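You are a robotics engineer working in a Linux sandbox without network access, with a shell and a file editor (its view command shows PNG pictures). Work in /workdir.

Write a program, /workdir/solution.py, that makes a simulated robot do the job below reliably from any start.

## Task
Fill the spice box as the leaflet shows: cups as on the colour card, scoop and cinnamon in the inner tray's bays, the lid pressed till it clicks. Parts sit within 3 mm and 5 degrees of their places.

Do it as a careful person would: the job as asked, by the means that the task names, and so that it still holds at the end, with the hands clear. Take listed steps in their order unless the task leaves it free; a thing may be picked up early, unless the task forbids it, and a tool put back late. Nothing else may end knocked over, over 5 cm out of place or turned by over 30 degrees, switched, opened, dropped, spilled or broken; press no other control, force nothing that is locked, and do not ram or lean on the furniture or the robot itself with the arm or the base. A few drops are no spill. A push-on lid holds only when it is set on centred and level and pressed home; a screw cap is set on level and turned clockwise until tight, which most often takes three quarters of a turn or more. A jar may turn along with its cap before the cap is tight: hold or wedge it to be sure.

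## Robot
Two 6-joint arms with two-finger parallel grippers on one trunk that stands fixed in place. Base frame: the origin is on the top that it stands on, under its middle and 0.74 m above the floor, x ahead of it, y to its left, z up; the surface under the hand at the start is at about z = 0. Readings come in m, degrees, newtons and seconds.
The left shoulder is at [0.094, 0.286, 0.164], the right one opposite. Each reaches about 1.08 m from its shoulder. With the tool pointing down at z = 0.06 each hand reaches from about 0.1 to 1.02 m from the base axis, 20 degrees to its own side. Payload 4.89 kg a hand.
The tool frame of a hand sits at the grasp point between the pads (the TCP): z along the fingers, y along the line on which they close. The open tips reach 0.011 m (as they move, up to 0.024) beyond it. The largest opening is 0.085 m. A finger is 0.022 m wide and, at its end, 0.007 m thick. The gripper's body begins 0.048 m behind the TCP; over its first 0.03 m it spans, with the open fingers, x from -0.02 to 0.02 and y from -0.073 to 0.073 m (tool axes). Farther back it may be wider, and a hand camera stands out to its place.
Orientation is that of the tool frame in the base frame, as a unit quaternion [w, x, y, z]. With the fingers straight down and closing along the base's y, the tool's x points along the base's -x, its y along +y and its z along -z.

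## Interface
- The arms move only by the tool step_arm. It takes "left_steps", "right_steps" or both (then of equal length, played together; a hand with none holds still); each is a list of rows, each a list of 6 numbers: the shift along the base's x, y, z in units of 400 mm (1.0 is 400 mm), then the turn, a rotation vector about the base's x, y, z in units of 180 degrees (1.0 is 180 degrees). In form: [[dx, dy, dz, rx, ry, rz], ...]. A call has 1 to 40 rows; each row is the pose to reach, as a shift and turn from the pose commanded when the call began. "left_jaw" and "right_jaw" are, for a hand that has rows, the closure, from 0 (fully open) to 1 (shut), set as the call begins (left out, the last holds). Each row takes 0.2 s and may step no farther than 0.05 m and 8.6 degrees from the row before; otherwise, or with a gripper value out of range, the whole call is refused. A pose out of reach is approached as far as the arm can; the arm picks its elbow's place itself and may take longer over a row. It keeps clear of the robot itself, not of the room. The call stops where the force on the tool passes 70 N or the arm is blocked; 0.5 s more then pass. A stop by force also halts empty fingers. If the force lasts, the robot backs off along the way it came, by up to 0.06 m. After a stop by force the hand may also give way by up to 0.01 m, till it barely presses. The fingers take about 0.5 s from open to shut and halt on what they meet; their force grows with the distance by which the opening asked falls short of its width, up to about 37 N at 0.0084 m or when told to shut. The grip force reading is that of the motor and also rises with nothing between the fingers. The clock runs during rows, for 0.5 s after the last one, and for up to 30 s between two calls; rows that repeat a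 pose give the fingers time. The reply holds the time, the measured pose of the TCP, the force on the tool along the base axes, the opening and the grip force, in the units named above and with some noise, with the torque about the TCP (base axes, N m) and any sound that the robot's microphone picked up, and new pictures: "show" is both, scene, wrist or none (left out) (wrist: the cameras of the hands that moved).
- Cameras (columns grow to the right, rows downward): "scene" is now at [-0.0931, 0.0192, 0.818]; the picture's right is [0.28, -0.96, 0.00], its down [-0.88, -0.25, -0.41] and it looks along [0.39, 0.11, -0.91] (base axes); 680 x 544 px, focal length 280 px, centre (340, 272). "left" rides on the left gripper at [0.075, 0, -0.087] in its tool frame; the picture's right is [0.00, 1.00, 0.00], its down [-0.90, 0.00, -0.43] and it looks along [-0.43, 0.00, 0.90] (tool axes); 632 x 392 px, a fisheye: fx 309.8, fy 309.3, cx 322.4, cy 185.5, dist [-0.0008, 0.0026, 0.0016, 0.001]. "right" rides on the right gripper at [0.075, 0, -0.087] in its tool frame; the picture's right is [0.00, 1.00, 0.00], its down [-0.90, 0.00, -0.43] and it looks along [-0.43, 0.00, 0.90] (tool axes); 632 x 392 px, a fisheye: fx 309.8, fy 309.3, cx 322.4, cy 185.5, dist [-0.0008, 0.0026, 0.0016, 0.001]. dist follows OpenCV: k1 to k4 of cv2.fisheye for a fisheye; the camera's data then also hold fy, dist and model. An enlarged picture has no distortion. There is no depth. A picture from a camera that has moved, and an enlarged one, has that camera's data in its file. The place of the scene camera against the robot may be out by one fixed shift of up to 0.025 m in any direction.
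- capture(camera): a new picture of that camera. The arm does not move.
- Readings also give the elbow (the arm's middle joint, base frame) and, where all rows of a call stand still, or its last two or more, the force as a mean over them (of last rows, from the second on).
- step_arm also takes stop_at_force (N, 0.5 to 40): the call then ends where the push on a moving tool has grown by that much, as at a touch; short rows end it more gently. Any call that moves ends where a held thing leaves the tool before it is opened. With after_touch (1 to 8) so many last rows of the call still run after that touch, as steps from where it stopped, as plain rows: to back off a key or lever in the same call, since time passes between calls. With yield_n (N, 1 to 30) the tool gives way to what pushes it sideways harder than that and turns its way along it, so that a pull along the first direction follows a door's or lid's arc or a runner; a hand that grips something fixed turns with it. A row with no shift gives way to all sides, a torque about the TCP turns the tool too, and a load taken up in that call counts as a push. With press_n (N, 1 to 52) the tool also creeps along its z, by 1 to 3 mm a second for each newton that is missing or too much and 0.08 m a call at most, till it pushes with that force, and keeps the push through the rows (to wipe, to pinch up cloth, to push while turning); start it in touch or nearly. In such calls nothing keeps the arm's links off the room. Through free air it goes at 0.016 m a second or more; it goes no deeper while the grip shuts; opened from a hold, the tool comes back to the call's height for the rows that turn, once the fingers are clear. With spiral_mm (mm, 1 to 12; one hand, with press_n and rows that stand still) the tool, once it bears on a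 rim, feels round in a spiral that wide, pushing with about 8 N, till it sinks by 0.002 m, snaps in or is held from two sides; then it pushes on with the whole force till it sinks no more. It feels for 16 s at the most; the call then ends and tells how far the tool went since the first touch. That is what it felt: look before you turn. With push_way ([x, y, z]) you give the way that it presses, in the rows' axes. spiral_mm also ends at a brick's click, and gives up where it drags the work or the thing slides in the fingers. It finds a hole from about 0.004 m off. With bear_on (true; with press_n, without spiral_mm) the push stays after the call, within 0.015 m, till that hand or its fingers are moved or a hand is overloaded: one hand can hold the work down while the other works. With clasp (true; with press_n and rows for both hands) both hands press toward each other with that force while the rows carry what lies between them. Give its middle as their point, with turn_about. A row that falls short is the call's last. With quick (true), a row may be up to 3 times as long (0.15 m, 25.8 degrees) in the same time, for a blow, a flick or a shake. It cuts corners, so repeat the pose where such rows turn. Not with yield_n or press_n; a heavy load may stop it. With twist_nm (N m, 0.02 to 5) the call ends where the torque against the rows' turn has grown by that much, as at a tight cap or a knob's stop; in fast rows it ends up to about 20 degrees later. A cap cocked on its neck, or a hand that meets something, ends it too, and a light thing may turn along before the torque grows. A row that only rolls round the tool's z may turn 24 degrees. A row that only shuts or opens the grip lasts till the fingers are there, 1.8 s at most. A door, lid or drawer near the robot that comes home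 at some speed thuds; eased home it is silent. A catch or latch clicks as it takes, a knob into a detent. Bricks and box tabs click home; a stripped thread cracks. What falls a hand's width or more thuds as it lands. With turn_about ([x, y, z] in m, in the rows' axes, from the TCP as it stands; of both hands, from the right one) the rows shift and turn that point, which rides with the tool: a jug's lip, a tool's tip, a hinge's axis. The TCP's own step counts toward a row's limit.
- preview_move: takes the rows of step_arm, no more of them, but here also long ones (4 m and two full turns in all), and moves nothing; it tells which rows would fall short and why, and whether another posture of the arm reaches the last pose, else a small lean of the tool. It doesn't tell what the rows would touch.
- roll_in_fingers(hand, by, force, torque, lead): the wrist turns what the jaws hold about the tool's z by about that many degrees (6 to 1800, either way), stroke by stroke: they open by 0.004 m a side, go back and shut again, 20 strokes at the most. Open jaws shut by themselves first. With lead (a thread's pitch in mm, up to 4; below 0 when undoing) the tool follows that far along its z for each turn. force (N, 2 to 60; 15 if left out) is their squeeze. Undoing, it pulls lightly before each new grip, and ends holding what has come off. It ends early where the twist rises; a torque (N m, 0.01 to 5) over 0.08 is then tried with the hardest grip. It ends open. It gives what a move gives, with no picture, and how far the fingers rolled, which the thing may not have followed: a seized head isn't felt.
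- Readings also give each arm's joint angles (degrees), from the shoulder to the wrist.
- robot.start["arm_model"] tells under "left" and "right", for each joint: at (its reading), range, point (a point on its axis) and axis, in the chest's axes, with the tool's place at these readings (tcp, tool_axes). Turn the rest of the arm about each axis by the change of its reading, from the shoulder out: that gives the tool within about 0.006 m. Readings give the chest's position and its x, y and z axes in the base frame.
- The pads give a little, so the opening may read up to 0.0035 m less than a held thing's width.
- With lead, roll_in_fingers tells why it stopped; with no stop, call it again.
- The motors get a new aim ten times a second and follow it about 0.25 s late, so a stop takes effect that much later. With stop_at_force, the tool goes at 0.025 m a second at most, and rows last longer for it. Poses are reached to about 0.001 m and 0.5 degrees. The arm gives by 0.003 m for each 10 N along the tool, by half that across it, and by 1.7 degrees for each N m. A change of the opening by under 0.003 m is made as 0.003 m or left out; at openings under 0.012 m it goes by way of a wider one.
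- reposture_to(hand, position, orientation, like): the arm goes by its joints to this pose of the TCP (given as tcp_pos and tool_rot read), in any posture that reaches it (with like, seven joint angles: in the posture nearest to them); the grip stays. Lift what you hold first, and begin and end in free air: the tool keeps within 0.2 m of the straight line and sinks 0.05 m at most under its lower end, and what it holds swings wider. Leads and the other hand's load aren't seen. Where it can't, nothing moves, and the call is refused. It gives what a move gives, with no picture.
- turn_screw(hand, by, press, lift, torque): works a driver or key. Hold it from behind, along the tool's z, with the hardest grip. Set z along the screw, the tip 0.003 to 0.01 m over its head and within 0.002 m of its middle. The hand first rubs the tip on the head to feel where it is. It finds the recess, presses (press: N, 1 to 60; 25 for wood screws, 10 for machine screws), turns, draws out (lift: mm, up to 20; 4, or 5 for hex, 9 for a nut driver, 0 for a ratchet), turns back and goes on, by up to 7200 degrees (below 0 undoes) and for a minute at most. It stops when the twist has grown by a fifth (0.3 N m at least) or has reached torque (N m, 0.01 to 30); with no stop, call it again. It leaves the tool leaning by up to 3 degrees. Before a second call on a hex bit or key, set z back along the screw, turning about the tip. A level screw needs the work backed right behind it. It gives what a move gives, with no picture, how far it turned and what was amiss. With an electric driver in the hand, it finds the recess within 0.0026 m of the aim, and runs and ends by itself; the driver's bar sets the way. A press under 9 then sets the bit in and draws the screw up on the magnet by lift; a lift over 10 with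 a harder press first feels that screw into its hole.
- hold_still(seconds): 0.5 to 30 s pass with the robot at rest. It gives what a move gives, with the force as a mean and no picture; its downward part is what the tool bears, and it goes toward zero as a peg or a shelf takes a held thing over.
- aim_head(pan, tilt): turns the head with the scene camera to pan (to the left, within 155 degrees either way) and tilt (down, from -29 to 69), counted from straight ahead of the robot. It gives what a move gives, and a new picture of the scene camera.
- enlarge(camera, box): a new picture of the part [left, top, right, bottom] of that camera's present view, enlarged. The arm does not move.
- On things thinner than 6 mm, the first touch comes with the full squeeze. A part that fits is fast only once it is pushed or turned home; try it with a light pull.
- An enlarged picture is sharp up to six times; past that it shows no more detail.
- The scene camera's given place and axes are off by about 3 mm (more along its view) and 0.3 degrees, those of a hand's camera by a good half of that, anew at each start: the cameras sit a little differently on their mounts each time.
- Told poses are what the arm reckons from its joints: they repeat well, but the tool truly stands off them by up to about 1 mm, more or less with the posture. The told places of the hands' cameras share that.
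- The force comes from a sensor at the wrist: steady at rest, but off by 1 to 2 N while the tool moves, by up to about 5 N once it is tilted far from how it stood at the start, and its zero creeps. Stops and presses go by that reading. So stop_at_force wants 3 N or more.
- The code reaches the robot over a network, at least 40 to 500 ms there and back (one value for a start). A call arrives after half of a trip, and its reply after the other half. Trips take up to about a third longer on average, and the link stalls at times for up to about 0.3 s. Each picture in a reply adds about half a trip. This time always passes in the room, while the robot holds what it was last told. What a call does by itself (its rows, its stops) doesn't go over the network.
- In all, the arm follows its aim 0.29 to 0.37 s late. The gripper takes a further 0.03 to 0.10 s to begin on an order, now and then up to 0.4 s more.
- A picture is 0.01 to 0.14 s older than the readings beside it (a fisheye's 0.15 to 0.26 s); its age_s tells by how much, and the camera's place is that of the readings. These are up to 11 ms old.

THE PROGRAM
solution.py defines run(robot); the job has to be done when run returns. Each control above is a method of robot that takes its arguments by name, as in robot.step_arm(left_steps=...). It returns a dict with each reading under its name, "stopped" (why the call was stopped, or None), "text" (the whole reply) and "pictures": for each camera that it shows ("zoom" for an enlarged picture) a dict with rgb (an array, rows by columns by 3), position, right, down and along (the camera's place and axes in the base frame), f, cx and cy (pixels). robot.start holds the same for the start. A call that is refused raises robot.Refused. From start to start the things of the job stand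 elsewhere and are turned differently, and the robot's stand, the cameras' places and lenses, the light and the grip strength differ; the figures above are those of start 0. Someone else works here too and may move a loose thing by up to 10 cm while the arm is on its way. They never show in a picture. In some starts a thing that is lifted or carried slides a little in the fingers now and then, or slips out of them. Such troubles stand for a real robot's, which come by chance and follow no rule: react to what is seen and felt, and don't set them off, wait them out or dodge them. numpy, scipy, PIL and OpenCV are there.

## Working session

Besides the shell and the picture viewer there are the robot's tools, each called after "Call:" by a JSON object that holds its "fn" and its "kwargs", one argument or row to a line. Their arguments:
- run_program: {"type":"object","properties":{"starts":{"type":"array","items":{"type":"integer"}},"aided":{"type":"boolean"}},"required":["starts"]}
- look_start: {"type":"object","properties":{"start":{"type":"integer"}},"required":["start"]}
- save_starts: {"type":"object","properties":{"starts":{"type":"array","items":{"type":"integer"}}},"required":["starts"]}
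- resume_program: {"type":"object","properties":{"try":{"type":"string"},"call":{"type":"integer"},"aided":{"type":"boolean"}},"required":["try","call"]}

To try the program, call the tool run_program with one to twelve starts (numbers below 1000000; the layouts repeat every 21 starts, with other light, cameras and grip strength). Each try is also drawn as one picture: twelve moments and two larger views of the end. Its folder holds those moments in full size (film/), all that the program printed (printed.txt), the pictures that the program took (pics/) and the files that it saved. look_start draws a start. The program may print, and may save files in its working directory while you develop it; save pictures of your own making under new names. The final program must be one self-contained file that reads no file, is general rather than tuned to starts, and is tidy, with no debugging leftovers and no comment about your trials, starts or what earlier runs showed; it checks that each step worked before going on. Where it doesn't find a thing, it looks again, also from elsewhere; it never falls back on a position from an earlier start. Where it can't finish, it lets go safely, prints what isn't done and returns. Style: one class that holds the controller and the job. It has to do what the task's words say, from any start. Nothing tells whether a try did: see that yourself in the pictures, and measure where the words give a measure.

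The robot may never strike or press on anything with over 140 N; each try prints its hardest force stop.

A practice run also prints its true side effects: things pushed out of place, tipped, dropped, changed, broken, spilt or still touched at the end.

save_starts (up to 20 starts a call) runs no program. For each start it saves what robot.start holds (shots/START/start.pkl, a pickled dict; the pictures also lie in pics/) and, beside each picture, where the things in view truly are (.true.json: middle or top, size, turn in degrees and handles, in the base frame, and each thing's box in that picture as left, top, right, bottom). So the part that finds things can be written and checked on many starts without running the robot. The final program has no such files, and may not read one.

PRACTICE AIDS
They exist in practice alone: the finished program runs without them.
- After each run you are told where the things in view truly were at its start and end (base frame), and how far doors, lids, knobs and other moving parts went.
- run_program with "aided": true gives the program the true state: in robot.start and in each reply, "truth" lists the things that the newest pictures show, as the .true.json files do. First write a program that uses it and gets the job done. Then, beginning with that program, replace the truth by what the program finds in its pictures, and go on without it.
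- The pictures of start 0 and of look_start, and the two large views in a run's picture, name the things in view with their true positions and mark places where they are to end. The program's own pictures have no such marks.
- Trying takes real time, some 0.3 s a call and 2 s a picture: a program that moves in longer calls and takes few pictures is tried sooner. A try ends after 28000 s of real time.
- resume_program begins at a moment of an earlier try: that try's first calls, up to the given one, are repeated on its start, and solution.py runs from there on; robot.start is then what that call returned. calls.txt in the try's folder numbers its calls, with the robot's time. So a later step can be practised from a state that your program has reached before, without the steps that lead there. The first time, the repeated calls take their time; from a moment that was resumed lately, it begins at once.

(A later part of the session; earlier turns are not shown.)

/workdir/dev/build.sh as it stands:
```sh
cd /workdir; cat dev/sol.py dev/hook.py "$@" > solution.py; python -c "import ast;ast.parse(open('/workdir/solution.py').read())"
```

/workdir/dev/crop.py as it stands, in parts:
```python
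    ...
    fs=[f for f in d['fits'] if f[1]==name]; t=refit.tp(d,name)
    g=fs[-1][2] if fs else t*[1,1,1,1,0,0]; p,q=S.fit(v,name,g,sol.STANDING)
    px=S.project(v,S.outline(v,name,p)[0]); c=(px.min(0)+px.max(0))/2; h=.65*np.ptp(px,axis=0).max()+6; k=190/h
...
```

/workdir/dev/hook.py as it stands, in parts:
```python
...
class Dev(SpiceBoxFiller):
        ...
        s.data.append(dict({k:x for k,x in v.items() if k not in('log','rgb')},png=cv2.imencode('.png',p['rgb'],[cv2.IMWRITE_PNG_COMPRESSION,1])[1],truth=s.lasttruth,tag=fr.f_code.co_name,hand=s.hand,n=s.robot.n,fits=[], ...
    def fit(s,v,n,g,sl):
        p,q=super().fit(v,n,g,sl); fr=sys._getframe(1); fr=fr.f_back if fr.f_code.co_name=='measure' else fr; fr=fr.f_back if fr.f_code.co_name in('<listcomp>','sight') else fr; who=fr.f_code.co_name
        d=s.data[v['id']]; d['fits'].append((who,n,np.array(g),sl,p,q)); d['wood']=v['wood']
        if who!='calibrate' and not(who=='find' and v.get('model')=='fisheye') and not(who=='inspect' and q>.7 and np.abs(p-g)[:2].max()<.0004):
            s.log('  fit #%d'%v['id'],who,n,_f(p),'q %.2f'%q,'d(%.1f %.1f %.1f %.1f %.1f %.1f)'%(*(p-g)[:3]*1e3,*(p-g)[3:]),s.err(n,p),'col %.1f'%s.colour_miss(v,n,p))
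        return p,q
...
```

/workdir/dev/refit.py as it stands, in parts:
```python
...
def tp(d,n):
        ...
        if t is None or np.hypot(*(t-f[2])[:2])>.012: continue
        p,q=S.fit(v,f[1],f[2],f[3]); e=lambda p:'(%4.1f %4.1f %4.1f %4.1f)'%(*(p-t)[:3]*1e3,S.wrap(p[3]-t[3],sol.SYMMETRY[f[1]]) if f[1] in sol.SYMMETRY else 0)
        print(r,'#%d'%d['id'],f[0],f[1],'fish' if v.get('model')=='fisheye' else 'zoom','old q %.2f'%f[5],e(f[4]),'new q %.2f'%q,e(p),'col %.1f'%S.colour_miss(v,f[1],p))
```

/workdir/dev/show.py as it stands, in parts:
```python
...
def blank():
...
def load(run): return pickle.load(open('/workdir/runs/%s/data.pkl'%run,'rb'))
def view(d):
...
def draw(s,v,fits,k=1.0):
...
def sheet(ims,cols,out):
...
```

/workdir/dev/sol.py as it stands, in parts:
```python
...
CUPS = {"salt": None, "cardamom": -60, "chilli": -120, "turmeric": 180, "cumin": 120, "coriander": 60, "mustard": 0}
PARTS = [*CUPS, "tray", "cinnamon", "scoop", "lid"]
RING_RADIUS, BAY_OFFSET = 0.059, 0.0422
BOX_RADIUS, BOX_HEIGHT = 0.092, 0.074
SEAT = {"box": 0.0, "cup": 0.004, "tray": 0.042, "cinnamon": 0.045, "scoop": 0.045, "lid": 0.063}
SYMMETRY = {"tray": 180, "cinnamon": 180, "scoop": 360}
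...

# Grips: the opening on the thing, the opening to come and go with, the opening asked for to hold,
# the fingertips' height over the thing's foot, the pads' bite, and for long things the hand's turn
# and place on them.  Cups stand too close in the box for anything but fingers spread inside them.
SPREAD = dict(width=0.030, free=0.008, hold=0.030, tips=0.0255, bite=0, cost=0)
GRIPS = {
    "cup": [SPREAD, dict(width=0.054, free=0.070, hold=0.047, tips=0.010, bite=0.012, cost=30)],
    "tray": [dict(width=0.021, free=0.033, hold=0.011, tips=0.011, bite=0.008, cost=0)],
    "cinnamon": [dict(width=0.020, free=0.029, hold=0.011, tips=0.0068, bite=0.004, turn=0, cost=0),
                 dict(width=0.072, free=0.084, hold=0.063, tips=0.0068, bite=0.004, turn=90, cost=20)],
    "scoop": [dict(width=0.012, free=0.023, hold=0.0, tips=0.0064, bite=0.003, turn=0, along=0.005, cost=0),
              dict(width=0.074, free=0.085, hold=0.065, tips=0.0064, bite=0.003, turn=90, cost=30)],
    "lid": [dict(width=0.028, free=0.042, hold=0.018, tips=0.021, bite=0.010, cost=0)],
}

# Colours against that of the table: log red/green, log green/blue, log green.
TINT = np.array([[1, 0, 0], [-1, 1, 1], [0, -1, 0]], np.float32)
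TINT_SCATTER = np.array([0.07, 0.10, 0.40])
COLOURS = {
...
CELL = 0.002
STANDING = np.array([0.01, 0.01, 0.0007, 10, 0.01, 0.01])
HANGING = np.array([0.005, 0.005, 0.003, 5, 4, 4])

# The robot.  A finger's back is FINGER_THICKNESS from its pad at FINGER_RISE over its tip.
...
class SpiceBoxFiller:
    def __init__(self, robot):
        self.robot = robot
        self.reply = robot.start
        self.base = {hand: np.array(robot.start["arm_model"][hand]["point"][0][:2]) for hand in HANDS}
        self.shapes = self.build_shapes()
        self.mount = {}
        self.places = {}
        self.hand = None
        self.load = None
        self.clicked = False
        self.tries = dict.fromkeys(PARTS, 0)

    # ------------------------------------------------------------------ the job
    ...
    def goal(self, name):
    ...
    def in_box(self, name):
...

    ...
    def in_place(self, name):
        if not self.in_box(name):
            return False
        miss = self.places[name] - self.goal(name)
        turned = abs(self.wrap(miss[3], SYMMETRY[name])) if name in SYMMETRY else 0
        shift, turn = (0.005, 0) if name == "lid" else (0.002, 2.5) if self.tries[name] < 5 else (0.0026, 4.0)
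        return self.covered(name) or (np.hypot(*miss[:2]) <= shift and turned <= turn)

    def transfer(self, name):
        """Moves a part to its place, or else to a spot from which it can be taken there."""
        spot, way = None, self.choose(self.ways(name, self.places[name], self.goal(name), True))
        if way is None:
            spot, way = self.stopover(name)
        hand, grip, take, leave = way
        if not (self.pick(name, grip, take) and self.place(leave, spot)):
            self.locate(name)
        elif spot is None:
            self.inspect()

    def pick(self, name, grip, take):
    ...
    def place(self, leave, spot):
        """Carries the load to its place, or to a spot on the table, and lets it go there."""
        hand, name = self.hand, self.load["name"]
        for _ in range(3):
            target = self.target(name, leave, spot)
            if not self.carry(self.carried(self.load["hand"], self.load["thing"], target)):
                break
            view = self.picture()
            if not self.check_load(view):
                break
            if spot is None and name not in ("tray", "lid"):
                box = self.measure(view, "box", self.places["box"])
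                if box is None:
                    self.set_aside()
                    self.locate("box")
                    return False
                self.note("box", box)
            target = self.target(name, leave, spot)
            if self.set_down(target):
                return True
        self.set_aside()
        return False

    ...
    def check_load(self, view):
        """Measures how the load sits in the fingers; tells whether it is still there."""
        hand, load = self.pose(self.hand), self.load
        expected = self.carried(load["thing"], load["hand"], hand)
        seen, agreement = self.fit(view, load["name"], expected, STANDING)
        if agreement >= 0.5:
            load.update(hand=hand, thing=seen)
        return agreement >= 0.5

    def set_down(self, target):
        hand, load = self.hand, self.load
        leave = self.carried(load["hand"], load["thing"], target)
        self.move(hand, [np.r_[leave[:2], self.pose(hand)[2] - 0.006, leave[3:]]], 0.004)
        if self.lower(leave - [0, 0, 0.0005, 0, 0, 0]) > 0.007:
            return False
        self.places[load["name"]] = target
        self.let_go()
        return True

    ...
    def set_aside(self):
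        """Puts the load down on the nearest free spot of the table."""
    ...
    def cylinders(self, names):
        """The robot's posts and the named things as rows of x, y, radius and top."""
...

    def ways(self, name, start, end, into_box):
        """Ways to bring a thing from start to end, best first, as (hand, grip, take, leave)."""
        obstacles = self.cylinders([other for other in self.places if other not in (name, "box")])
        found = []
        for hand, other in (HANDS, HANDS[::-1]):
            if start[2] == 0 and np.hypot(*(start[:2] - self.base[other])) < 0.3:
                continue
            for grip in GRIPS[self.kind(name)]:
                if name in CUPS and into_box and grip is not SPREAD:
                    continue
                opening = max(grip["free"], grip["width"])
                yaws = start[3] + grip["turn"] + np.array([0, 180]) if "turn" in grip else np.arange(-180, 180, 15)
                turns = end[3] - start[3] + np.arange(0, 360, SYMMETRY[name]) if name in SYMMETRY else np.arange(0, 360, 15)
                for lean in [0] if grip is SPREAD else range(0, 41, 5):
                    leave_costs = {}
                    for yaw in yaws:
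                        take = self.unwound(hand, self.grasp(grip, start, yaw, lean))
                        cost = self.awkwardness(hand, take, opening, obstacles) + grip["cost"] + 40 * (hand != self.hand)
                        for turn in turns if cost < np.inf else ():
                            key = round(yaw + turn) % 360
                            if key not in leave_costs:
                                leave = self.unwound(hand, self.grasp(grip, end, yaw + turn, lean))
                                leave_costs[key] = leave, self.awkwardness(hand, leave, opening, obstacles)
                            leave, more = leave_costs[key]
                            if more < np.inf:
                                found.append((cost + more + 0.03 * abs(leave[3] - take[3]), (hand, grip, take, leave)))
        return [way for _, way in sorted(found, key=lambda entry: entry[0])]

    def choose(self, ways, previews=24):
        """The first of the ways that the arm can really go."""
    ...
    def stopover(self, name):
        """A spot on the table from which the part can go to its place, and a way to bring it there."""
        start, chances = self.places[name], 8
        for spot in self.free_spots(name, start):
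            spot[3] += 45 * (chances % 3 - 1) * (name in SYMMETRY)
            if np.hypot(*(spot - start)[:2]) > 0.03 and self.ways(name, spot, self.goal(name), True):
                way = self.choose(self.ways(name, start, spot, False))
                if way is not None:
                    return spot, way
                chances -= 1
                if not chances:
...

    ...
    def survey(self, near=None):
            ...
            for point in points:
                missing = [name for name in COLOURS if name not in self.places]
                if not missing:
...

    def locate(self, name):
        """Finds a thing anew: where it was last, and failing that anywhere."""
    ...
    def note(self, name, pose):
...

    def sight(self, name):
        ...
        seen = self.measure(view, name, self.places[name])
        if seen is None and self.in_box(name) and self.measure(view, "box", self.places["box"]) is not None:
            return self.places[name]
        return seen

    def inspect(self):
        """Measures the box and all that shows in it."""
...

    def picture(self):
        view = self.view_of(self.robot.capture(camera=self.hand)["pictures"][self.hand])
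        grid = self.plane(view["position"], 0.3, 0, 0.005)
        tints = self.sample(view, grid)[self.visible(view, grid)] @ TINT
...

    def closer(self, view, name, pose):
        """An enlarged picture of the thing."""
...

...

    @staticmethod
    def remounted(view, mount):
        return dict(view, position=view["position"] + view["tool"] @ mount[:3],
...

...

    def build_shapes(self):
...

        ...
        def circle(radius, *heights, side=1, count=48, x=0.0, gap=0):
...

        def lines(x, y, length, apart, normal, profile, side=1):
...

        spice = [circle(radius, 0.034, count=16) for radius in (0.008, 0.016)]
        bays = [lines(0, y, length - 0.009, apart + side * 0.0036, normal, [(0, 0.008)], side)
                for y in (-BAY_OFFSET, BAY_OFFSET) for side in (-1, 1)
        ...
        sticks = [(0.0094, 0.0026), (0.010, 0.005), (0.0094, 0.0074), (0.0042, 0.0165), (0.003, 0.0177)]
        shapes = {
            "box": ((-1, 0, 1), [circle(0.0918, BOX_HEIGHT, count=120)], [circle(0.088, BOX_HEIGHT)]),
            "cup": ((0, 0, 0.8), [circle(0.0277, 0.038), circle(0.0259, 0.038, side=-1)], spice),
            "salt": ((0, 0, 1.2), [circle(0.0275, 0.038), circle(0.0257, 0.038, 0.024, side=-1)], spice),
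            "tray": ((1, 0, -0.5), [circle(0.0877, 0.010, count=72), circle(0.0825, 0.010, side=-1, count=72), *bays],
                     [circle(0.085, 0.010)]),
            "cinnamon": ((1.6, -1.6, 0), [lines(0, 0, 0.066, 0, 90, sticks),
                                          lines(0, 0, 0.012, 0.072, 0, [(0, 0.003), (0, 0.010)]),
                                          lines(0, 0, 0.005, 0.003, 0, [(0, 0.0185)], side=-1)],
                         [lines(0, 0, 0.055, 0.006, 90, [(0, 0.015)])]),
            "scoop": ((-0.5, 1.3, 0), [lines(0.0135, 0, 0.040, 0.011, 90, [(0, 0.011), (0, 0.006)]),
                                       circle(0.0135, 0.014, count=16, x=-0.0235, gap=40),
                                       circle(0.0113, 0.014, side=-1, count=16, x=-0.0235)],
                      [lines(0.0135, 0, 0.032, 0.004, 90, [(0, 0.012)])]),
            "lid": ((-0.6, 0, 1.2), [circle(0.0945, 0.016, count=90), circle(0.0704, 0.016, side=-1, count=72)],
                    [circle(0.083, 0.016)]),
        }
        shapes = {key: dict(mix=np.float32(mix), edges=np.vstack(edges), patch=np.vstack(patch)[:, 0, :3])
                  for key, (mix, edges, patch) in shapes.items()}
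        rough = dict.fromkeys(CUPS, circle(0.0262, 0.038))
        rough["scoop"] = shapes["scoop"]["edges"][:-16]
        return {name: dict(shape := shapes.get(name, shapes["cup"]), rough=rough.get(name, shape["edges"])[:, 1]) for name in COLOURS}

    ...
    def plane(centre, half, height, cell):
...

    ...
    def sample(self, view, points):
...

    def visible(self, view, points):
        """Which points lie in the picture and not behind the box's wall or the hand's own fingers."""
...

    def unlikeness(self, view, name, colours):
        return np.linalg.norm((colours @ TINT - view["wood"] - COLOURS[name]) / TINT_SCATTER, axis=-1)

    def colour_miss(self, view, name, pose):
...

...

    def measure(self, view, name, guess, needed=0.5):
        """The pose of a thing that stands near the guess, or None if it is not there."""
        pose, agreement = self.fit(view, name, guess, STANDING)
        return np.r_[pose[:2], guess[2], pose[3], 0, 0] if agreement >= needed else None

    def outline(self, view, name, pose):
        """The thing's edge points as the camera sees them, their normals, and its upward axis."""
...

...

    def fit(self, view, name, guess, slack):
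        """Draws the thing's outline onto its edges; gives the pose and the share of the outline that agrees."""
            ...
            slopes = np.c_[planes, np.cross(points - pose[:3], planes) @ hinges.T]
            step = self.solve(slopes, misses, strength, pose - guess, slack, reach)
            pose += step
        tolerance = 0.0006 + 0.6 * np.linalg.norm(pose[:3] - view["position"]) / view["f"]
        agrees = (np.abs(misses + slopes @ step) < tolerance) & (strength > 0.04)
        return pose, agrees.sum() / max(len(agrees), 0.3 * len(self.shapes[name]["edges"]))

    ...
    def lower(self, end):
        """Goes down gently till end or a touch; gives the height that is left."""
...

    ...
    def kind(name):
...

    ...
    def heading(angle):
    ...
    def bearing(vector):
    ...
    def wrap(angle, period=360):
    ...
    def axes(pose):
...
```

View /workdir/runs/017_start2/film.png

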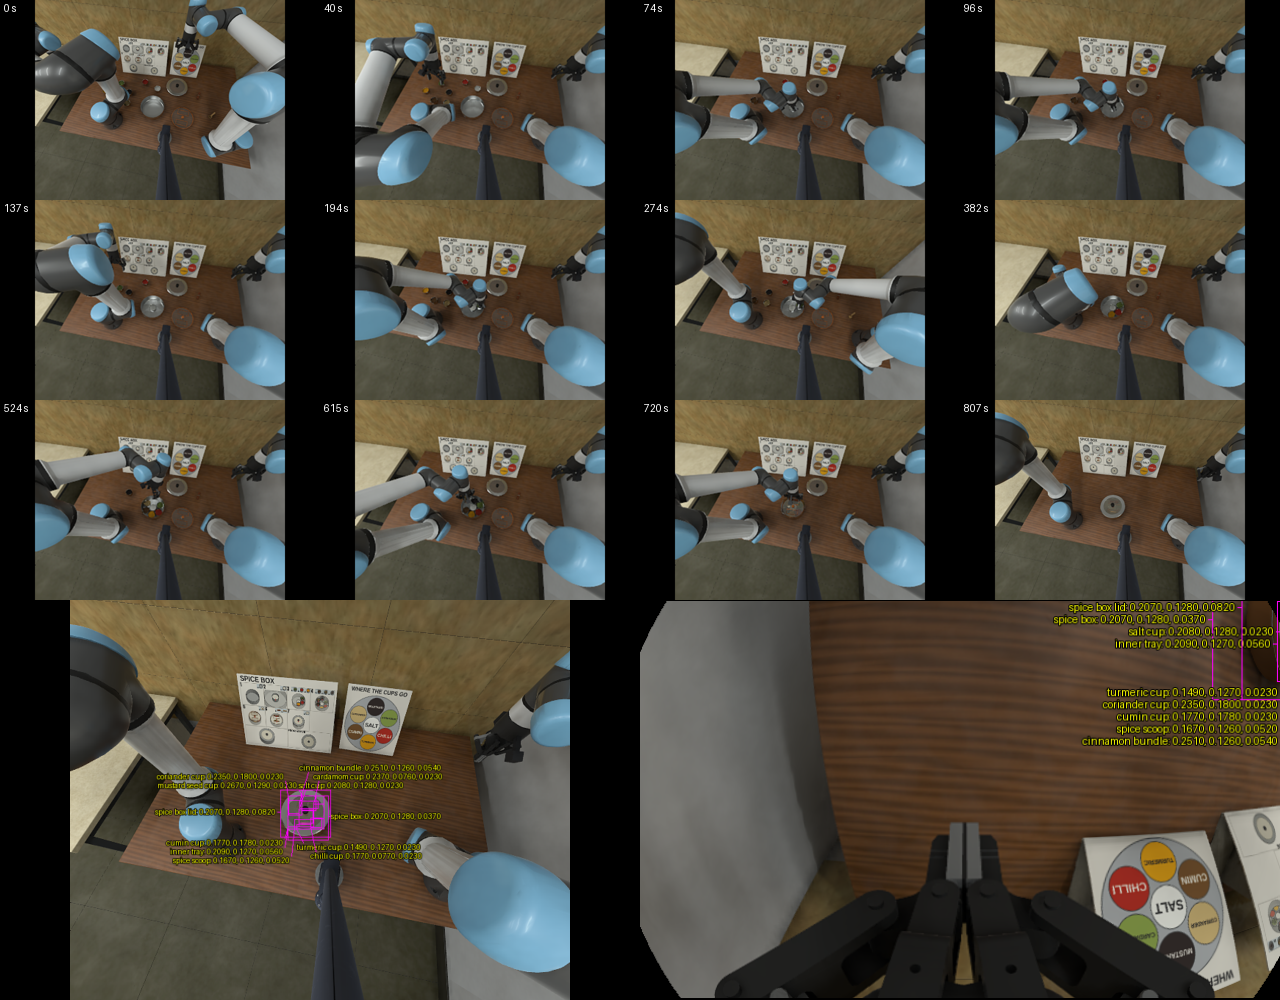

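```bash
cd /workdir; cp dev/sol.py dev/sol_v1.py; python - <<'E'
import re
p='dev/sol.py'; s=open(p).read()
def rep(a,b,n=1):
    global s
    assert s.count(a)==n,(s.count(a),a)
    s=s.replace(a,b)
# grips
a=s.index('# Grips: the opening'); b=s.index('# Colours against')
s=s[:a]+'''# Grips: the opening on the thing, the opening to come and go with, the opening asked for to hold,
# the fingertips' height over the thing's foot, the pads' bite, and for long things the hand's turn
# and place on them.  A thing goes into the box by its first grip; the second serves to bring it out
# of a tight spot.  Cups stand too close in the box for anything but fingers spread inside them.
SPREAD = dict(width=0.030, free=0.008, hold=0.030, tips=0.0263, bite=0)
GRIPS = {
    "cup": [SPREAD, dict(width=0.054, free=0.070, hold=0.047, tips=0.010, bite=0.012)],
    "tray": [dict(width=0.021, free=0.033, hold=0.011, tips=0.011, bite=0.008)],
    "cinnamon": [dict(width=0.072, free=0.084, hold=0.063, tips=0.0068, bite=0.004, turn=90),
                 dict(width=0.020, free=0.032, hold=0.011, tips=0.002, bite=0.003, turn=0)],
    "scoop": [dict(width=0.012, free=0.023, hold=0.0, tips=0.0064, bite=0.003, turn=0, along=0.005),
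              dict(width=0.074, free=0.085, hold=0.065, tips=0.005, bite=0.003, turn=90)],
    "lid": [dict(width=0.028, free=0.042, hold=0.018, tips=0.021, bite=0.010)],
}

'''+s[b:]
a=s.index('TINT_SCATTER = '); b=s.index('CELL = ')
s=s[:a]+'''TINT_SCATTER = np.float32([0.06, 0.10, 0.40])
COLOURS = {
    "salt": (-0.28, -0.22, 0.77), "cardamom": (-0.41, 0.34, 0.12), "chilli": (0.75, -0.10, -0.60),
    "turmeric": (0.06, 1.05, 0.36), "cumin": (0.0, 0.10, -0.29), "coriander": (-0.13, 0.12, 0.30),
    "mustard": (-0.20, -0.22, -0.68), "cinnamon": (0.20, 0.13, -0.12), "scoop": (-0.08, 0.10, 0.65),
}
'''+s[b:]
rep('''PARTS = [*CUPS, "tray", "cinnamon", "scoop", "lid"]
''','''PARTS = [*CUPS, "tray", "cinnamon", "scoop", "lid"]
THINGS = ["box", *PARTS]
''')
rep('HANGING = np.array([0.005, 0.005, 0.003, 5, 4, 4])\n','')
rep('''        self.clicked = False
        self.tries''','''        self.clicked = False
        self.latest = None
        self.tries''')
rep('''        shift, turn = (0.005, 0) if name == "lid" else (0.002, 2.5) if self.tries[name] < 5 else (0.0026, 4.0)
''','''        shift, turn = (0.0018, 2.5) if name == self.latest and self.tries[name] < 4 else (0.0026, 4.0)
''')
rep('''        spot, way = None, self.choose(self.ways(name, self.places[name], self.goal(name), True))
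''','''        self.latest = name
        spot, way = None, self.choose(self.ways(name, self.places[name], self.goal(name)))
''')
rep('''        if not (self.pick(name, grip, take) and self.place(leave, spot)):
            self.locate(name)
        elif spot is None:
            self.inspect()
''','''        if not self.pick(name, grip, take):
            self.locate(name)
        elif not self.place(leave, spot):
            self.locate(name)
            self.inspect()
        elif spot is None:
            self.inspect()
''')
rep('''                box = self.measure(view, "box", self.places["box"])
                if box is None:
                    self.set_aside()
                    self.locate("box")
                    return False
                self.note("box", box)
            target = self.target(name, leave, spot)
            if self.set_down(target):
                return True
''','''                holder = "box" if name in CUPS else "tray"
                seen = self.measure(view, holder, self.places[holder], 0.45)
                if seen is None:
                    break
                self.note(holder, seen)
            if self.set_down(self.target(name, leave, spot)):
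                return True
''')
rep('''        if agreement >= 0.5:
            load.update(hand=hand, thing=seen)
        return agreement >= 0.5
''','''        if agreement >= 0.6:
            load.update(hand=hand, thing=np.r_[seen[:2], expected[2], seen[3], 0, 0])
        return agreement >= 0.3
''')
rep('if self.lower(leave - [0, 0, 0.0005, 0, 0, 0]) > 0.007:','if self.lower(leave) > 0.007:')
rep('''    def ways(self, name, start, end, into_box):''','''    def ways(self, name, start, end):''')
rep('''        obstacles = self.cylinders([other for other in self.places if other not in (name, "box")])
        found = []
''','''        others = [other for other in self.places if other not in (name, "box")]
        grips = GRIPS[self.kind(name)][:1 if end[2] > 0 or (name in CUPS and start[2] > 0) else 2]
        found = []
''')
rep('''            for grip in GRIPS[self.kind(name)]:
                if name in CUPS and into_box and grip is not SPREAD:
                    continue
''','''            for rank, grip in enumerate(grips):
                obstacles = self.cylinders([other for other in others if not (grip is SPREAD and other in CUPS)])
''')
rep('+ grip["cost"] + 40','+ 30 * rank + 40')
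rep('self.ways(name, spot, self.goal(name), True)','self.ways(name, spot, self.goal(name))')
rep('self.ways(name, start, spot, False)','self.ways(name, start, spot)')
rep('missing = [name for name in COLOURS if name not in self.places]','missing = [name for name in THINGS if name not in self.places]',2)
rep('''        if seen is None and self.in_box(name) and self.measure(view, "box", self.places["box"]) is not None:
''','''        holder = "tray" if self.in_box("tray") and name != "tray" else "box"
        if seen is None and self.in_box(name) and self.measure(view, holder, self.places[holder]) is not None:
''')
# shapes
a=s.index('        shapes = {\n'); b=s.index('    @staticmethod\n    def plane')
s=s[:a]+'''        shapes = {
            "box": ((-1, 0, 1), [circle(0.0918, BOX_HEIGHT, count=120)]),
            "cup": ((0, 0, 0.8), [circle(0.0277, 0.038), circle(0.0259, 0.038, side=-1)]),
            "salt": ((0, 0, 1.2), [circle(0.0275, 0.038), circle(0.0257, 0.038, 0.024, side=-1)]),
            "tray": ((1, 0, -0.5), [circle(0.0877, 0.010, count=72), circle(0.0825, 0.010, side=-1, count=72), *bays]),
            "cinnamon": ((1.6, -1.6, 0), [lines(0, 0, 0.066, 0, 90, sticks),
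                                          lines(0, 0, 0.012, 0.072, 0, [(0, 0.003), (0, 0.010)]),
                                          lines(0, 0, 0.005, 0.003, 0, [(0, 0.0185)], side=-1)]),
            "scoop": ((-0.5, 1.3, 0), [lines(0.0135, 0, 0.040, 0.011, 90, [(0, 0.011), (0, 0.006)]),
                                       lines(0, 0, 0.004, 0.073, 0, [(0, 0.010), (0, 0.006)])[:3],
                                       circle(0.0135, 0.014, count=16, x=-0.0235, gap=40),
                                       circle(0.0113, 0.014, side=-1, count=16, x=-0.0235)]),
            "lid": ((-0.6, 0, 1.2), [circle(0.0945, 0.016, count=90), circle(0.0704, 0.016, side=-1, count=72)]),
        }
        patches = {"cup": np.vstack([circle(radius, 0.034, count=16) for radius in (0.008, 0.016)]),
                   "cinnamon": lines(0, 0, 0.055, 0.006, 90, [(0, 0.015)]),
                   "scoop": lines(0.0135, 0, 0.032, 0.004, 90, [(0, 0.012)])}
        return {name: dict(mix=np.float32(mix), edges=np.vstack(edges), patch=patches.get(self.kind(name)))
                for name in THINGS for mix, edges in [shapes.get(name, shapes["cup"])]}

'''+s[b:]
rep('''        spice = [circle(radius, 0.034, count=16) for radius in (0.008, 0.016)]
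''','')
a=s.index('    def unlikeness'); b=s.index('    def measure')
s=s[:a]+'''    def colour_fits(self, view, name, pose):
        """Whether the colour there is the thing's, and nearer to it than to that of any other cup."""
        if name not in COLOURS:
            return True
        points = self.shapes[name]["patch"][:, 0, :3] @ self.axes(pose).T + pose[:3]
        tints = self.sample(view, points[None])[0][self.visible(view, points)] @ TINT - view["wood"]
        if len(tints) < len(points) / 3:
            return False
        misses = {other: np.linalg.norm((np.median(tints, 0) - COLOURS[other]) / TINT_SCATTER)
                  for other in (CUPS if name in CUPS else [name])}
        return misses[name] <= min(2.5, *misses.values())

    def candidates(self, view, name, floor):
        """Likely poses of a thing at the height floor: where the picture's edges run along its outline."""
        edges = self.shapes[name]["edges"][:, 1]
        grid = self.plane(view["position"], 0.85 * view["position"][2], floor + np.median(edges[:, 2]), CELL / 2)
        rows, columns = np.gradient(cv2.GaussianBlur(self.sample(view, grid), (0, 0), 1) @ TINT / TINT_SCATTER, axis=(0, 1))
        *grain, strength = (cv2.GaussianBlur(image.sum(-1), (0, 0), 1)[::2, ::2]
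                            for image in (rows ** 2 - columns ** 2, 2 * rows * columns, rows ** 2 + columns ** 2))
        grid = grid[::2, ::2]
        seen = self.visible(view, grid).astype(np.float32)
        grain *= seen / (strength + 0.01)
        size = int(np.hypot(*edges[:, :2].T).max() / CELL) + 4
        best, yaws = np.full(seen.shape, -1.0), np.zeros(seen.shape)
        for yaw in range(0, SYMMETRY.get(name, 1), 6):
            cells = edges[:, :2] @ self.axes([0, 0, 0, yaw, 0, 0])[:2, :2].T / CELL
            blobs = np.exp(-(np.arange(-size, size + 1) - cells[..., None]) ** 2 / 1.5)
            doubled = self.heading(2 * (yaw + self.bearing(edges[:, 3:].T)))
            stencil = np.float32([(blobs[:, 0].T * share) @ blobs[:, 1] for share in doubled.T])
            weight = np.hypot(*stencil)
            across, along, shown = (cv2.filter2D(image, -1, kernel, borderType=cv2.BORDER_CONSTANT)
                                    for image, kernel in zip((*grain, seen), (*stencil, weight)))
            score = (across + along) / np.maximum(shown, 0.7 * weight.sum())
            yaws[score > best] = yaw
            best = np.maximum(best, score)
        peaks = sorted(zip(*np.nonzero((best == ndimage.maximum_filter(best, 21)) & (best > 0.3))), key=lambda peak: -best[peak])
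        return [np.array([*grid[peak][:2], floor, yaws[peak], 0, 0]) for peak in peaks[:15]]

    def find(self, view, name):
        """Searches a picture for a thing, and notes its place once an enlarged picture bears it out."""
        seat = SEAT[self.kind(name)]
        for floor in (0, seat) if seat > 0.01 and "box" in self.places else (0,):
            for guess in self.candidates(view, name, floor):
                guess[2] = seat * ("box" in self.places and np.hypot(*(guess - self.places["box"])[:2]) < BOX_RADIUS)
                guess = self.measure(view, name, guess, 0.4)
                if guess is not None and self.colour_fits(view, name, guess):
                    close = self.closer(view, name, guess)
                    pose = self.measure(close, name, guess, 0.6)
                    if pose is not None and self.colour_fits(close, name, pose):
                        self.places[name] = pose
                        return True
        return False

'''+s[b:]
open(p,'w').write(s)
h=open('dev/hook.py').read()
h=h.replace(",'col %.1f'%s.colour_miss(v,n,p))",")"); open('dev/hook.py','w').write(h)
h=open('dev/refit.py').read()
h=h.replace(",'col %.1f'%S.colour_miss(v,f[1],p))",",S.colour_fits(v,f[1],p))"); open('dev/refit.py','w').write(h)
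E
cat > dev/t_find.py <<'E'
# offline: candidates + first fit + colour on every logged survey view
import sys; sys.path.insert(0,'/workdir/dev')
import show,refit,sol,numpy as np,collections,glob,os,time
from sol import *
from multiprocessing import Pool
def one(run):
    S=show.blank(); out=[]
    for d in show.load(run):
        if d.get('model')!='fisheye' or d['tag'] not in('survey','locate') or d['wood'] is None: continue
        v=show.view(d); b=refit.tp(d,'box'); cache={}
        for n in THINGS:
            t=refit.tp(d,n); S.places={'box':b} if b is not None and n!='box' else {}
            if t is not None and t[2]>.002: continue
            vis=t is not None and S.visible(v,S.outline(v,n,t*[1,1,1,1,0,0])[0]).mean()>.9 and np.abs(t[:2]-v['position'][:2]).max()<.85*v['position'][2]-.03-.06*(n in('box','tray','lid'))
            k=S.kind(n) if n!='salt' else n
            if k not in cache: cache[k]=S.candidates(v,n,0)
            good=False; bad=[]
            for g in cache[k]:
                p,q=S.fit(v,n,g,STANDING); p[2]=0
                if q>=.4 and S.colour_fits(v,n,p):
                    if t is not None and np.hypot(*(p-t)[:2])<.007 and (n not in SYMMETRY or abs(S.wrap(p[3]-t[3],SYMMETRY[n]))<8): good=True; break
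                    bad.append(round(q,2))
            out.append((n,vis,good,bad,run,d['id']))
    return out
if __name__=='__main__':
    R=[x for o in Pool(2).map(one,[os.path.basename(p) for g in sys.argv[1:] for p in glob.glob('/workdir/runs/'+g)]) for x in o]
    for n in THINGS:
        V=[r for r in R if r[0]==n and r[1]]; B=sorted([(q,r[4][4:],r[5]) for r in R if r[0]==n for q in r[3]])
        print(n,len(V),'found',sum(r[2] for r in V),'missed',[(r[4][4:],r[5]) for r in V if not r[2]],'false',len(B),B[-4:])
E
time OMP_NUM_THREADS=1 python dev/t_find.py '019*'
```

```text
box 18 found 18 missed [] false 13 [(np.float64(0.64), 'start11', 21), (np.float64(0.64), 'start3', 90), (np.float64(0.75), 'start0', 21), (np.float64(0.89), 'start5', 13)]
salt 22 found 19 missed [('start8', 15), ('start4', 19), ('start11', 18)] false 5 [(np.float64(0.43), 'start12', 2), (np.float64(0.43), 'start5', 6), (np.float64(0.44), 'start10', 3), (np.float64(0.5), 'start11', 38)]
cardamom 17 found 16 missed [('start6', 18)] false 1 [(np.float64(0.46), 'start6', 18)]
chilli 26 found 25 missed [('start9', 19)] false 0 []
turmeric 19 found 18 missed [('start6', 18)] false 4 [(np.float64(0.41), 'start1', 8), (np.float64(0.41), 'start10', 9), (np.float64(0.49), 'start6', 3), (np.float64(0.51), 'start10', 3)]
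cumin 25 found 24 missed [('start12', 19)] false 1 [(np.float64(0.47), 'start6', 15)]
coriander 23 found 21 missed [('start6', 15), ('start11', 18)] false 2 [(np.float64(0.52), 'start3', 5), (np.float64(0.52), 'start6', 15)]
mustard 18 found 16 missed [('start6', 15), ('start6', 18)] false 2 [(np.float64(0.41), 'start6', 18), (np.float64(0.44), 'start12', 17)]
tray 16 found 15 missed [('start6', 0)] false 0 []
cinnamon 37 found 35 missed [('start1', 0), ('start12', 0)] false 13 [(np.float64(0.55), 'start11', 20), (np.float64(0.56), 'start0', 10), (np.float64(0.61), 'start7', 1), (np.float64(0.67), 'start1', 38)]
scoop 32 found 29 missed [('start7', 0), ('start11', 0), ('start3', 0)] false 6 [(np.float64(0.63), 'start10', 102), (np.float64(0.63), 'start10', 110), (np.float64(0.65), 'start10', 98), (np.float64(0.67), 'start10', 83)]
lid 16 found 16 missed [] false 5 [(np.float64(0.44), 'start1', 14), (np.float64(0.47), 'start4', 108), (np.float64(0.47), 'start4', 126), (np.float64(0.7), 'start4', 106)]
real	3m11.138s
user	5m46.569s
sys	0m7.096s
```

```bash
cd /workdir; cat > dev/t_find2.py <<'E'
import sys; sys.path.insert(0,'/workdir/dev')
import show,refit,sol,numpy as np,cv2
from sol import *
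S=show.blank(); ims=[]
for a in sys.argv[1:]:
    r,i,n=a.split(':'); d=show.load(r)[int(i)]; v=show.view(d); b=refit.tp(d,'box'); S.places={'box':b} if b is not None and n!='box' else {}
    F=[]
    for g in S.candidates(v,n,0):
        p,q=S.fit(v,n,g,STANDING); p[2]=0
        if q>=.4 and S.colour_fits(v,n,p): F.append((n,p)); print(a,p[:4].round(3),round(q,2),'true',refit.tp(d,n))
    im=show.draw(S,v,F); cv2.putText(im,a,(4,40),0,.55,(0,0,255),2); ims.append(im)
show.sheet(ims,3,'pics/a.png')
E
python dev/t_find2.py 019_start5:13:box 019_start0:21:box 019_start4:106:lid 019_start1:38:cinnamon 019_start10:83:scoop 019_start6:18:cardamom 019_start6:0:tray 019_start12:0:cinnamon 019_start7:0:scoop
```

```text
019_start5:13:box [0.29  0.041 0.    0.   ] 0.89 true [ 2.98e-01  5.00e-02  0.00e+00 -9.00e+01  0.00e+00  0.00e+00]
019_start5:13:box [ 0.414 -0.094  0.     0.   ] 0.62 true [ 2.98e-01  5.00e-02  0.00e+00 -9.00e+01  0.00e+00  0.00e+00]
019_start0:21:box [ 0.278  0.131  0.    -0.   ] 0.75 true [  0.273   0.119   0.    -95.      0.      0.   ]
019_start4:106:lid [ 0.445 -0.082  0.    -0.   ] 0.7 true [ 4.47e-01 -8.90e-02  0.00e+00 -9.40e+01  0.00e+00  0.00e+00]
019_start1:38:cinnamon [ 0.185 -0.075  0.    52.522] 0.43 true [  0.24   -0.274   0.    -57.      0.      0.   ]
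019_start1:38:cinnamon [ 0.281 -0.114  0.    52.039] 0.67 true [  0.24   -0.274   0.    -57.      0.      0.   ]
019_start10:83:scoop [ 0.524 -0.279  0.    78.411] 0.67 true [   0.509   -0.323    0.    -109.       0.       0.   ]
019_start6:18:cardamom [0.483 0.363 0.    0.   ] 0.46 true [ 0.484  0.372  0.    -1.     0.     0.   ]
```

View /workdir/pics/a.png

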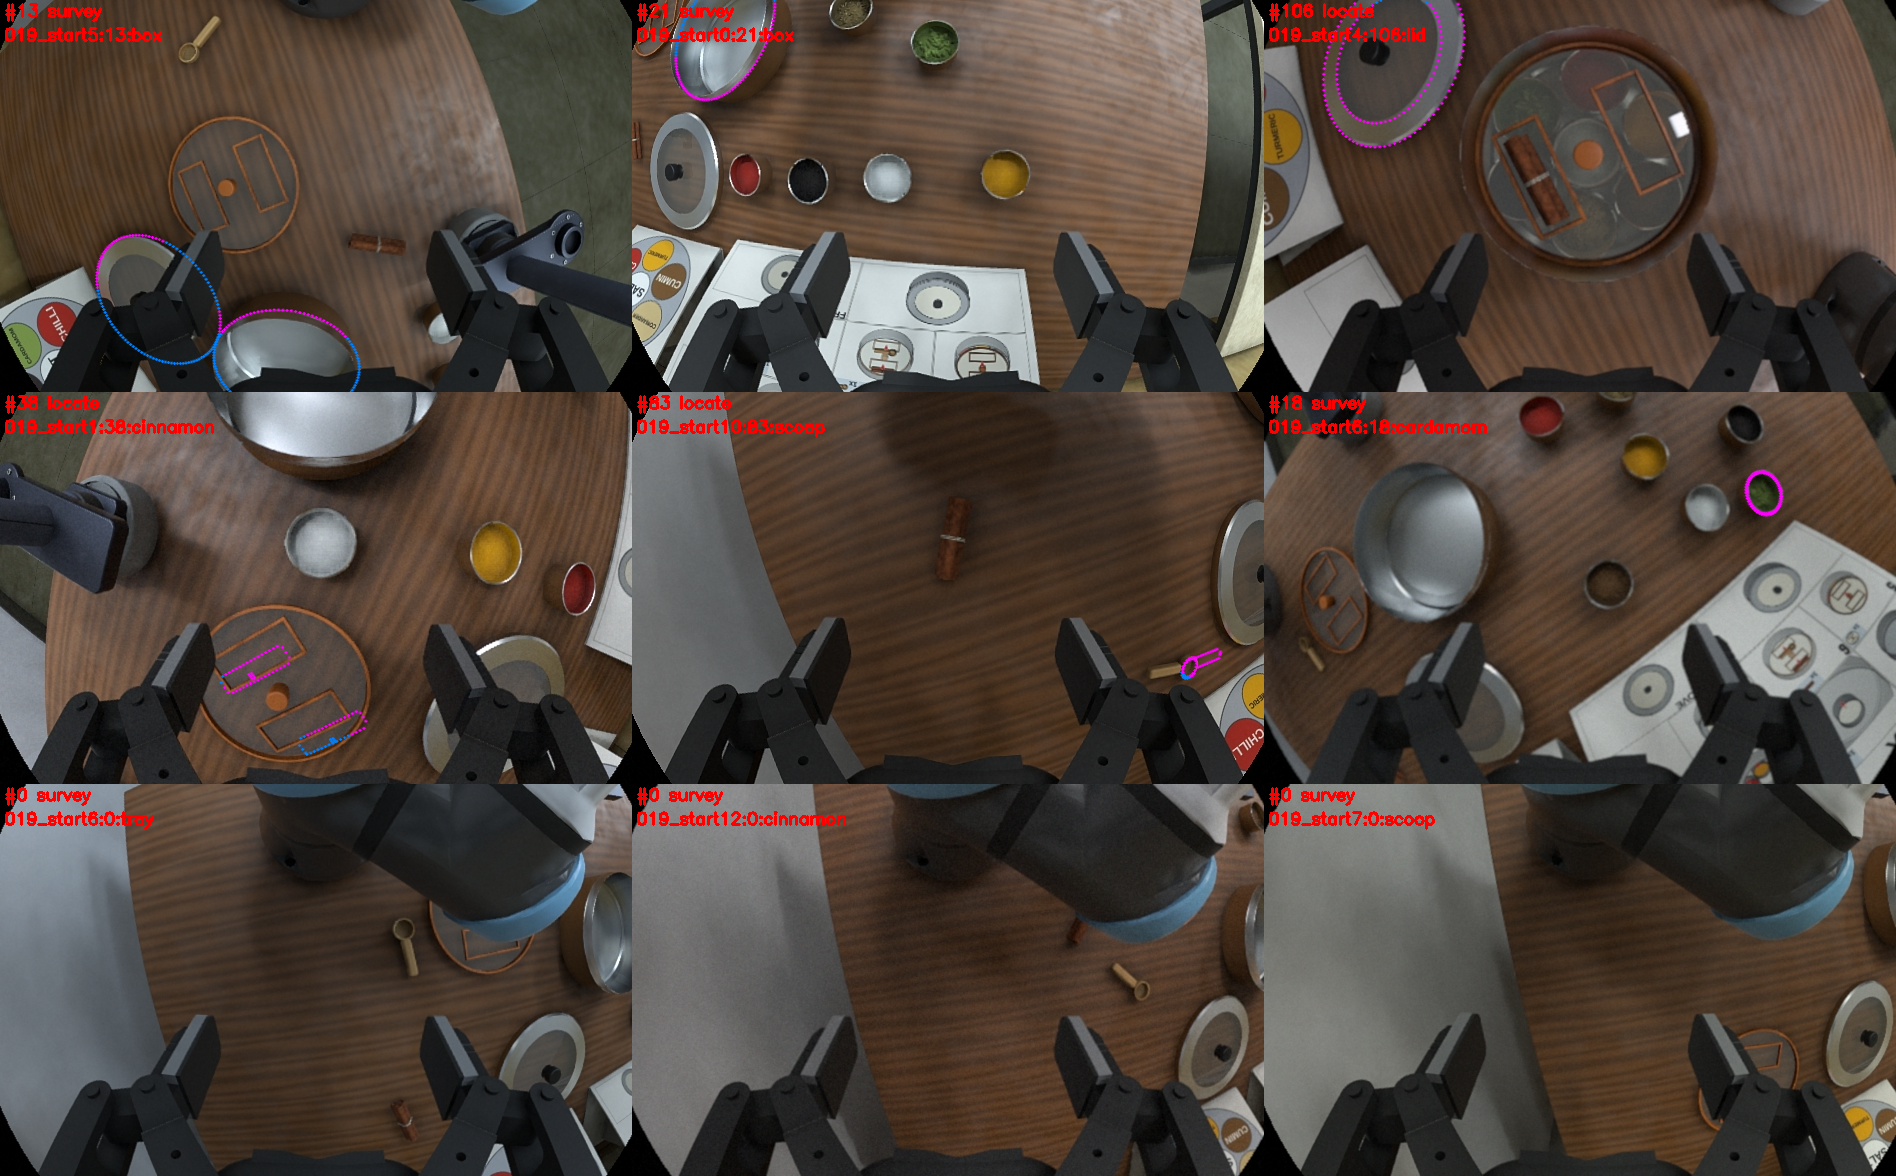

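```bash
cd /workdir; cat > dev/t_lag.py <<'E'
import sys; sys.path.insert(0,'/workdir/dev')
import show,refit,sol,numpy as np,glob,os
from sol import *
S=show.blank(); np.set_printoptions(precision=1,suppress=True,linewidth=200)
for p in sorted(glob.glob('/workdir/runs/'+sys.argv[1])):
    D=show.load(os.path.basename(p)); E=[]; F=[]
    for a,b in zip(D,D[1:]):
        if a.get('model')=='fisheye' and b.get('model')!='fisheye' and b['fits']:
            f=b['fits'][0]
            if f[5]<.8: continue
            S.places={}; pp,q=S.fit(show.view(a),f[1],f[4],STANDING)
            (E if b['tag']=='inspect' else F).append(np.hypot(*(pp-f[4])[:2])*1e3)
    print(os.path.basename(p),'age',D[0].get('age_s'),'inspect',np.array(E),'survey',np.array(F))
print(D[0].keys())
E
python dev/t_lag.py '019*'; sed -n 1,12p runs/019_start6/calls.txt | cut -c1-150
```

```text
019_start0 age 0.206 inspect [0.3 0.3 0.2 0.2 0.5 0.3] survey [0.8 1.4 0.4 1.  0.4 0.  1.6 1.7 1.8]
019_start1 age 0.191 inspect [0.2 0.1 0.2 0.2 0.3 0.2] survey [0.5 0.5 1.3 0.5 0.3 1.9 1.7 1.5 0.3 1.9 1.5 1.8]
019_start10 age 0.204 inspect [0.1 0.1 0.1 0.  0.2 0.2 0.2] survey [0.6 0.1 1.3 0.6 0.5 0.6 1.7 2.2 2.  0.3 0.5 0.4 0.2 0.3 0.3 0.4 0.4 0.3]
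019_start11 age 0.245 inspect [] survey [1.2 0.2 1.9 0.5 0.4 0.4]
019_start12 age 0.241 inspect [0.2 0.3 0.1 0.1 0.2 0.1 0.1] survey [1.8 0.7 0.3 0.7 0.2 0.3 0.3 1.2 1.5 1.5]
019_start3 age 0.192 inspect [0.1 0.2 0.3 0.2 0.3 0.3 0.3 0.2] survey [0.7 1.6 0.7 0.7 0.  0.5 1.7 1.4 1.4]
019_start4 age 0.208 inspect [0.5 0.1 0.2 0.2 0.2 0.3 0.2 0.4 0.4 0.3] survey [1.2 1.1 0.4 0.2 0.8 2.8 3.  2.9]
019_start5 age 0.232 inspect [0.1 0.1 0.2 0.1 0.1 0.1 0.3 0.2 0.2 0.2] survey [0.4 0.9 0.7 0.3 0.3]
019_start6 age 0.234 inspect [0.1 0.2 0.3 0.4 0.1 0.4 0.2 0.2 0.3] survey [0.5 2.1 0.8 3.3 2.7 3.  1.7 2.  1.6]
019_start7 age 0.222 inspect [0.2 0.1 0.1 0.1 0.2] survey [0.9 1.  0.8 1.1 0.1 0.3 1.2 1.1 1.3]
019_start8 age 0.174 inspect [0.2 0.1 0.3 0.2 0.5] survey [0.7 0.7 0.6 1.1 2.2 2.5 0.4]
019_start9 age 0.19 inspect [0.2 0.2 0.2 0.2 0.3 0.2] survey [0.6 1.9 1.1 1.4 1.6 1.5]
dict_keys(['position', 'right', 'down', 'along', 'f', 'cx', 'cy', 'fy', 'dist', 'model', 'age_s', 'axes', 'tcp', 'tool', 'opening', 'id', 'png', 'truth', 'tag', 'hand', 'n', 'fits', 'load', 'box', 'wood'])
1 6.2 s step_arm
2 6.6 s preview_move
3 10.1 s step_arm
4 10.5 s capture
5 13.2 s enlarge
6 15.1 s enlarge
7 15.9 s preview_move
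8 18.6 s step_arm
9 19.0 s capture
10 20.1 s enlarge
11 21.6 s enlarge
12 22.9 s enlarge
```

```bash
cd /workdir; python - <<'E'
p='dev/sol.py'; s=open(p).read()
def rep(a,b,n=1):
    global s
    assert s.count(a)==n,(s.count(a),a)
    s=s.replace(a,b)
rep('''"scoop": (-0.08, 0.10, 0.65),
}''','''"scoop": (-0.08, 0.10, 0.65),
    "table": (0, 0, 0),
}''')
rep('''        """Whether the colour there is the thing's, and nearer to it than to that of any other cup."""''','''        """Whether the colour there is the thing's, and nearer to that than to what it might be taken for."""''')
rep('else [name])}','else (name, "table"))}')
rep('guess = self.measure(view, name, guess, 0.4)','guess = self.measure(view, name, guess, 0.4, 0.8)')
rep('pose = self.measure(close, name, guess, 0.6)','pose = self.measure(close, name, guess, 0.6, 0.8)')
rep('''    def measure(self, view, name, guess, needed=0.5):
        """The pose of a thing that stands near the guess, or None if it is not there."""
        pose, agreement = self.fit(view, name, guess, STANDING)
''','''    def measure(self, view, name, guess, needed=0.5, shown=0.3):
        """The pose of a thing that stands near the guess, or None if it is not there.

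        The needed share of its outline has to agree, of which at least the share shown counts as visible.
        """
        pose, agreement = self.fit(view, name, guess, shown)
''')
rep('''    def fit(self, view, name, guess, slack):''','''    def fit(self, view, name, guess, shown=0.3):''')
rep('''pose - guess, slack, reach)
            pose += step''','''pose - guess, POSE_SLACK, reach)
            pose += step''')
rep('max(len(agrees), 0.3 * len(','max(len(agrees), shown * len(')
rep('self.fit(view, load["name"], expected, STANDING)','self.fit(view, load["name"], expected)')
rep('STANDING = ','POSE_SLACK = ')
rep('''    def picture(self):
''','''    def picture(self):
        self.reply = self.robot.hold_still(seconds=0.5)
''')
open(p,'w').write(s)
E
sed -i 's/def fit(s,v,n,g,sl):/def fit(s,v,n,g,sl=.3):/' dev/hook.py
sed -i 's/,sol.STANDING)/)/g; s/,STANDING)/,.8)/g' dev/crop.py dev/t_find.py dev/t_find2.py; sed -i 's/S.fit(v,f\[1\],f\[2\],f\[3\])/S.fit(v,f[1],f[2],f[3] if np.isscalar(f[3]) else .3)/' dev/refit.py
sed -i 's/bad.append(round(q,2))/bad.append(round(float(q),2)) if t is None or np.hypot(*(p-t)[:2])>.015 or n in SYMMETRY else 0/' dev/t_find.py
time OMP_NUM_THREADS=1 python dev/t_find.py '019*'
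```

```text
box 18 found 18 missed [] false 0 []
salt 22 found 19 missed [('start8', 15), ('start4', 19), ('start11', 18)] false 1 [(0.43, 'start1', 2)]
cardamom 17 found 16 missed [('start6', 18)] false 0 []
chilli 26 found 25 missed [('start9', 19)] false 0 []
turmeric 19 found 18 missed [('start6', 18)] false 2 [(0.4, 'start1', 8), (0.41, 'start10', 9)]
cumin 25 found 24 missed [('start12', 19)] false 0 []
coriander 23 found 21 missed [('start6', 15), ('start11', 18)] false 0 []
mustard 18 found 16 missed [('start6', 15), ('start6', 18)] false 1 [(0.44, 'start12', 17)]
tray 16 found 15 missed [('start6', 0)] false 0 []
cinnamon 37 found 35 missed [('start1', 0), ('start12', 0)] false 5 [(0.43, 'start11', 16), (0.45, 'start1', 0), (0.52, 'start5', 3), (0.61, 'start7', 1)]
scoop 32 found 29 missed [('start7', 0), ('start11', 0), ('start3', 0)] false 0 []
lid 16 found 16 missed [] false 0 []
real	3m33.672s
user	6m23.894s
sys	0m7.081s
```

```bash
cd /workdir; python dev/t_find2.py 019_start7:1:cinnamon 019_start5:3:cinnamon 019_start12:19:cumin; python dev/refit.py scoop '019*' '017_start2' | grep -v ' find '
```

```text
019_start7:1:cinnamon [ 1.71000e-01 -5.40000e-02  0.00000e+00  1.21533e+02] 0.61 true [ 1.75e-01 -6.40e-02  0.00e+00  1.22e+02  0.00e+00  0.00e+00]
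019_start5:3:cinnamon [ 1.46000e-01 -6.40000e-02  0.00000e+00  1.48459e+02] 0.52 true [ 1.29e-01 -5.50e-02  0.00e+00  1.49e+02  0.00e+00  0.00e+00]
019_start12 #91 pick scoop fish old q 0.93 ( 0.1  0.5  0.2 -0.4) new q 0.93 ( 0.2  0.7  0.0 -0.3) True
019_start12 #92 pick scoop fish old q 0.71 (-2.9 -1.5  0.1  0.1) new q 0.67 ( 0.5  1.7  0.1  0.4) False
019_start12 #93 check_load scoop fish old q 0.59 (-3.7 -2.7  0.5  4.0) new q 0.65 (-2.9  2.2  0.5  1.9) False
019_start12 #95 inspect scoop zoom old q 0.90 (-1.2  1.1  0.0 -1.9) new q 0.91 (-1.2  1.2 -0.1 -1.9) True
019_start12 #96 pick scoop fish old q 0.81 ( 0.7  1.5  0.1  1.7) new q 0.80 ( 0.6  1.3  0.2  1.5) True
019_start12 #97 pick scoop fish old q 0.76 ( 0.3  1.3  0.1  1.2) new q 0.75 ( 0.2  1.2  0.2  1.1) True
019_start12 #98 check_load scoop fish old q 0.65 (-1.0  1.3  0.5 -2.5) new q 0.69 (-1.1  1.2  0.7 -2.4) True
019_start6 #87 pick scoop fish old q 1.00 (-0.5 -0.5  0.3  0.4) new q 1.00 (-0.4 -0.5  0.5  0.4) True
019_start6 #88 pick scoop fish old q 1.00 (-0.3 -0.8  0.3  0.5) new q 0.91 (-0.3 -0.8  0.3  0.5) False
019_start6 #89 check_load scoop fish old q 1.00 (-1.1 -0.4  0.7  0.1) new q 1.00 (-1.1 -0.4  0.7  0.1) False
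019_start6 #91 inspect scoop zoom old q 0.87 (-1.0  0.5  0.0 -1.7) new q 0.80 (-1.0  0.6 -0.0 -1.8) True
017_start2 #170 pick scoop fish old q 0.87 (-0.0 -0.5 -0.1 -0.3) new q 1.00 (-0.1 -0.9  0.4 -0.7) True
017_start2 #171 pick scoop fish old q 0.69 (-0.5  0.5 -0.2 -0.8) new q 0.79 ( 0.3 -1.2  0.1 -1.2) True
017_start2 #172 check_load scoop fish old q 0.57 ( 1.7 -0.3  0.4 -3.1) new q 0.73 (-0.1 -0.7  0.6 -1.7) True
017_start2 #174 inspect scoop zoom old q 0.52 (-0.6 -0.7 -0.1 -3.0) new q 0.89 ( 0.3 -0.6 -0.1 -1.5) True
```

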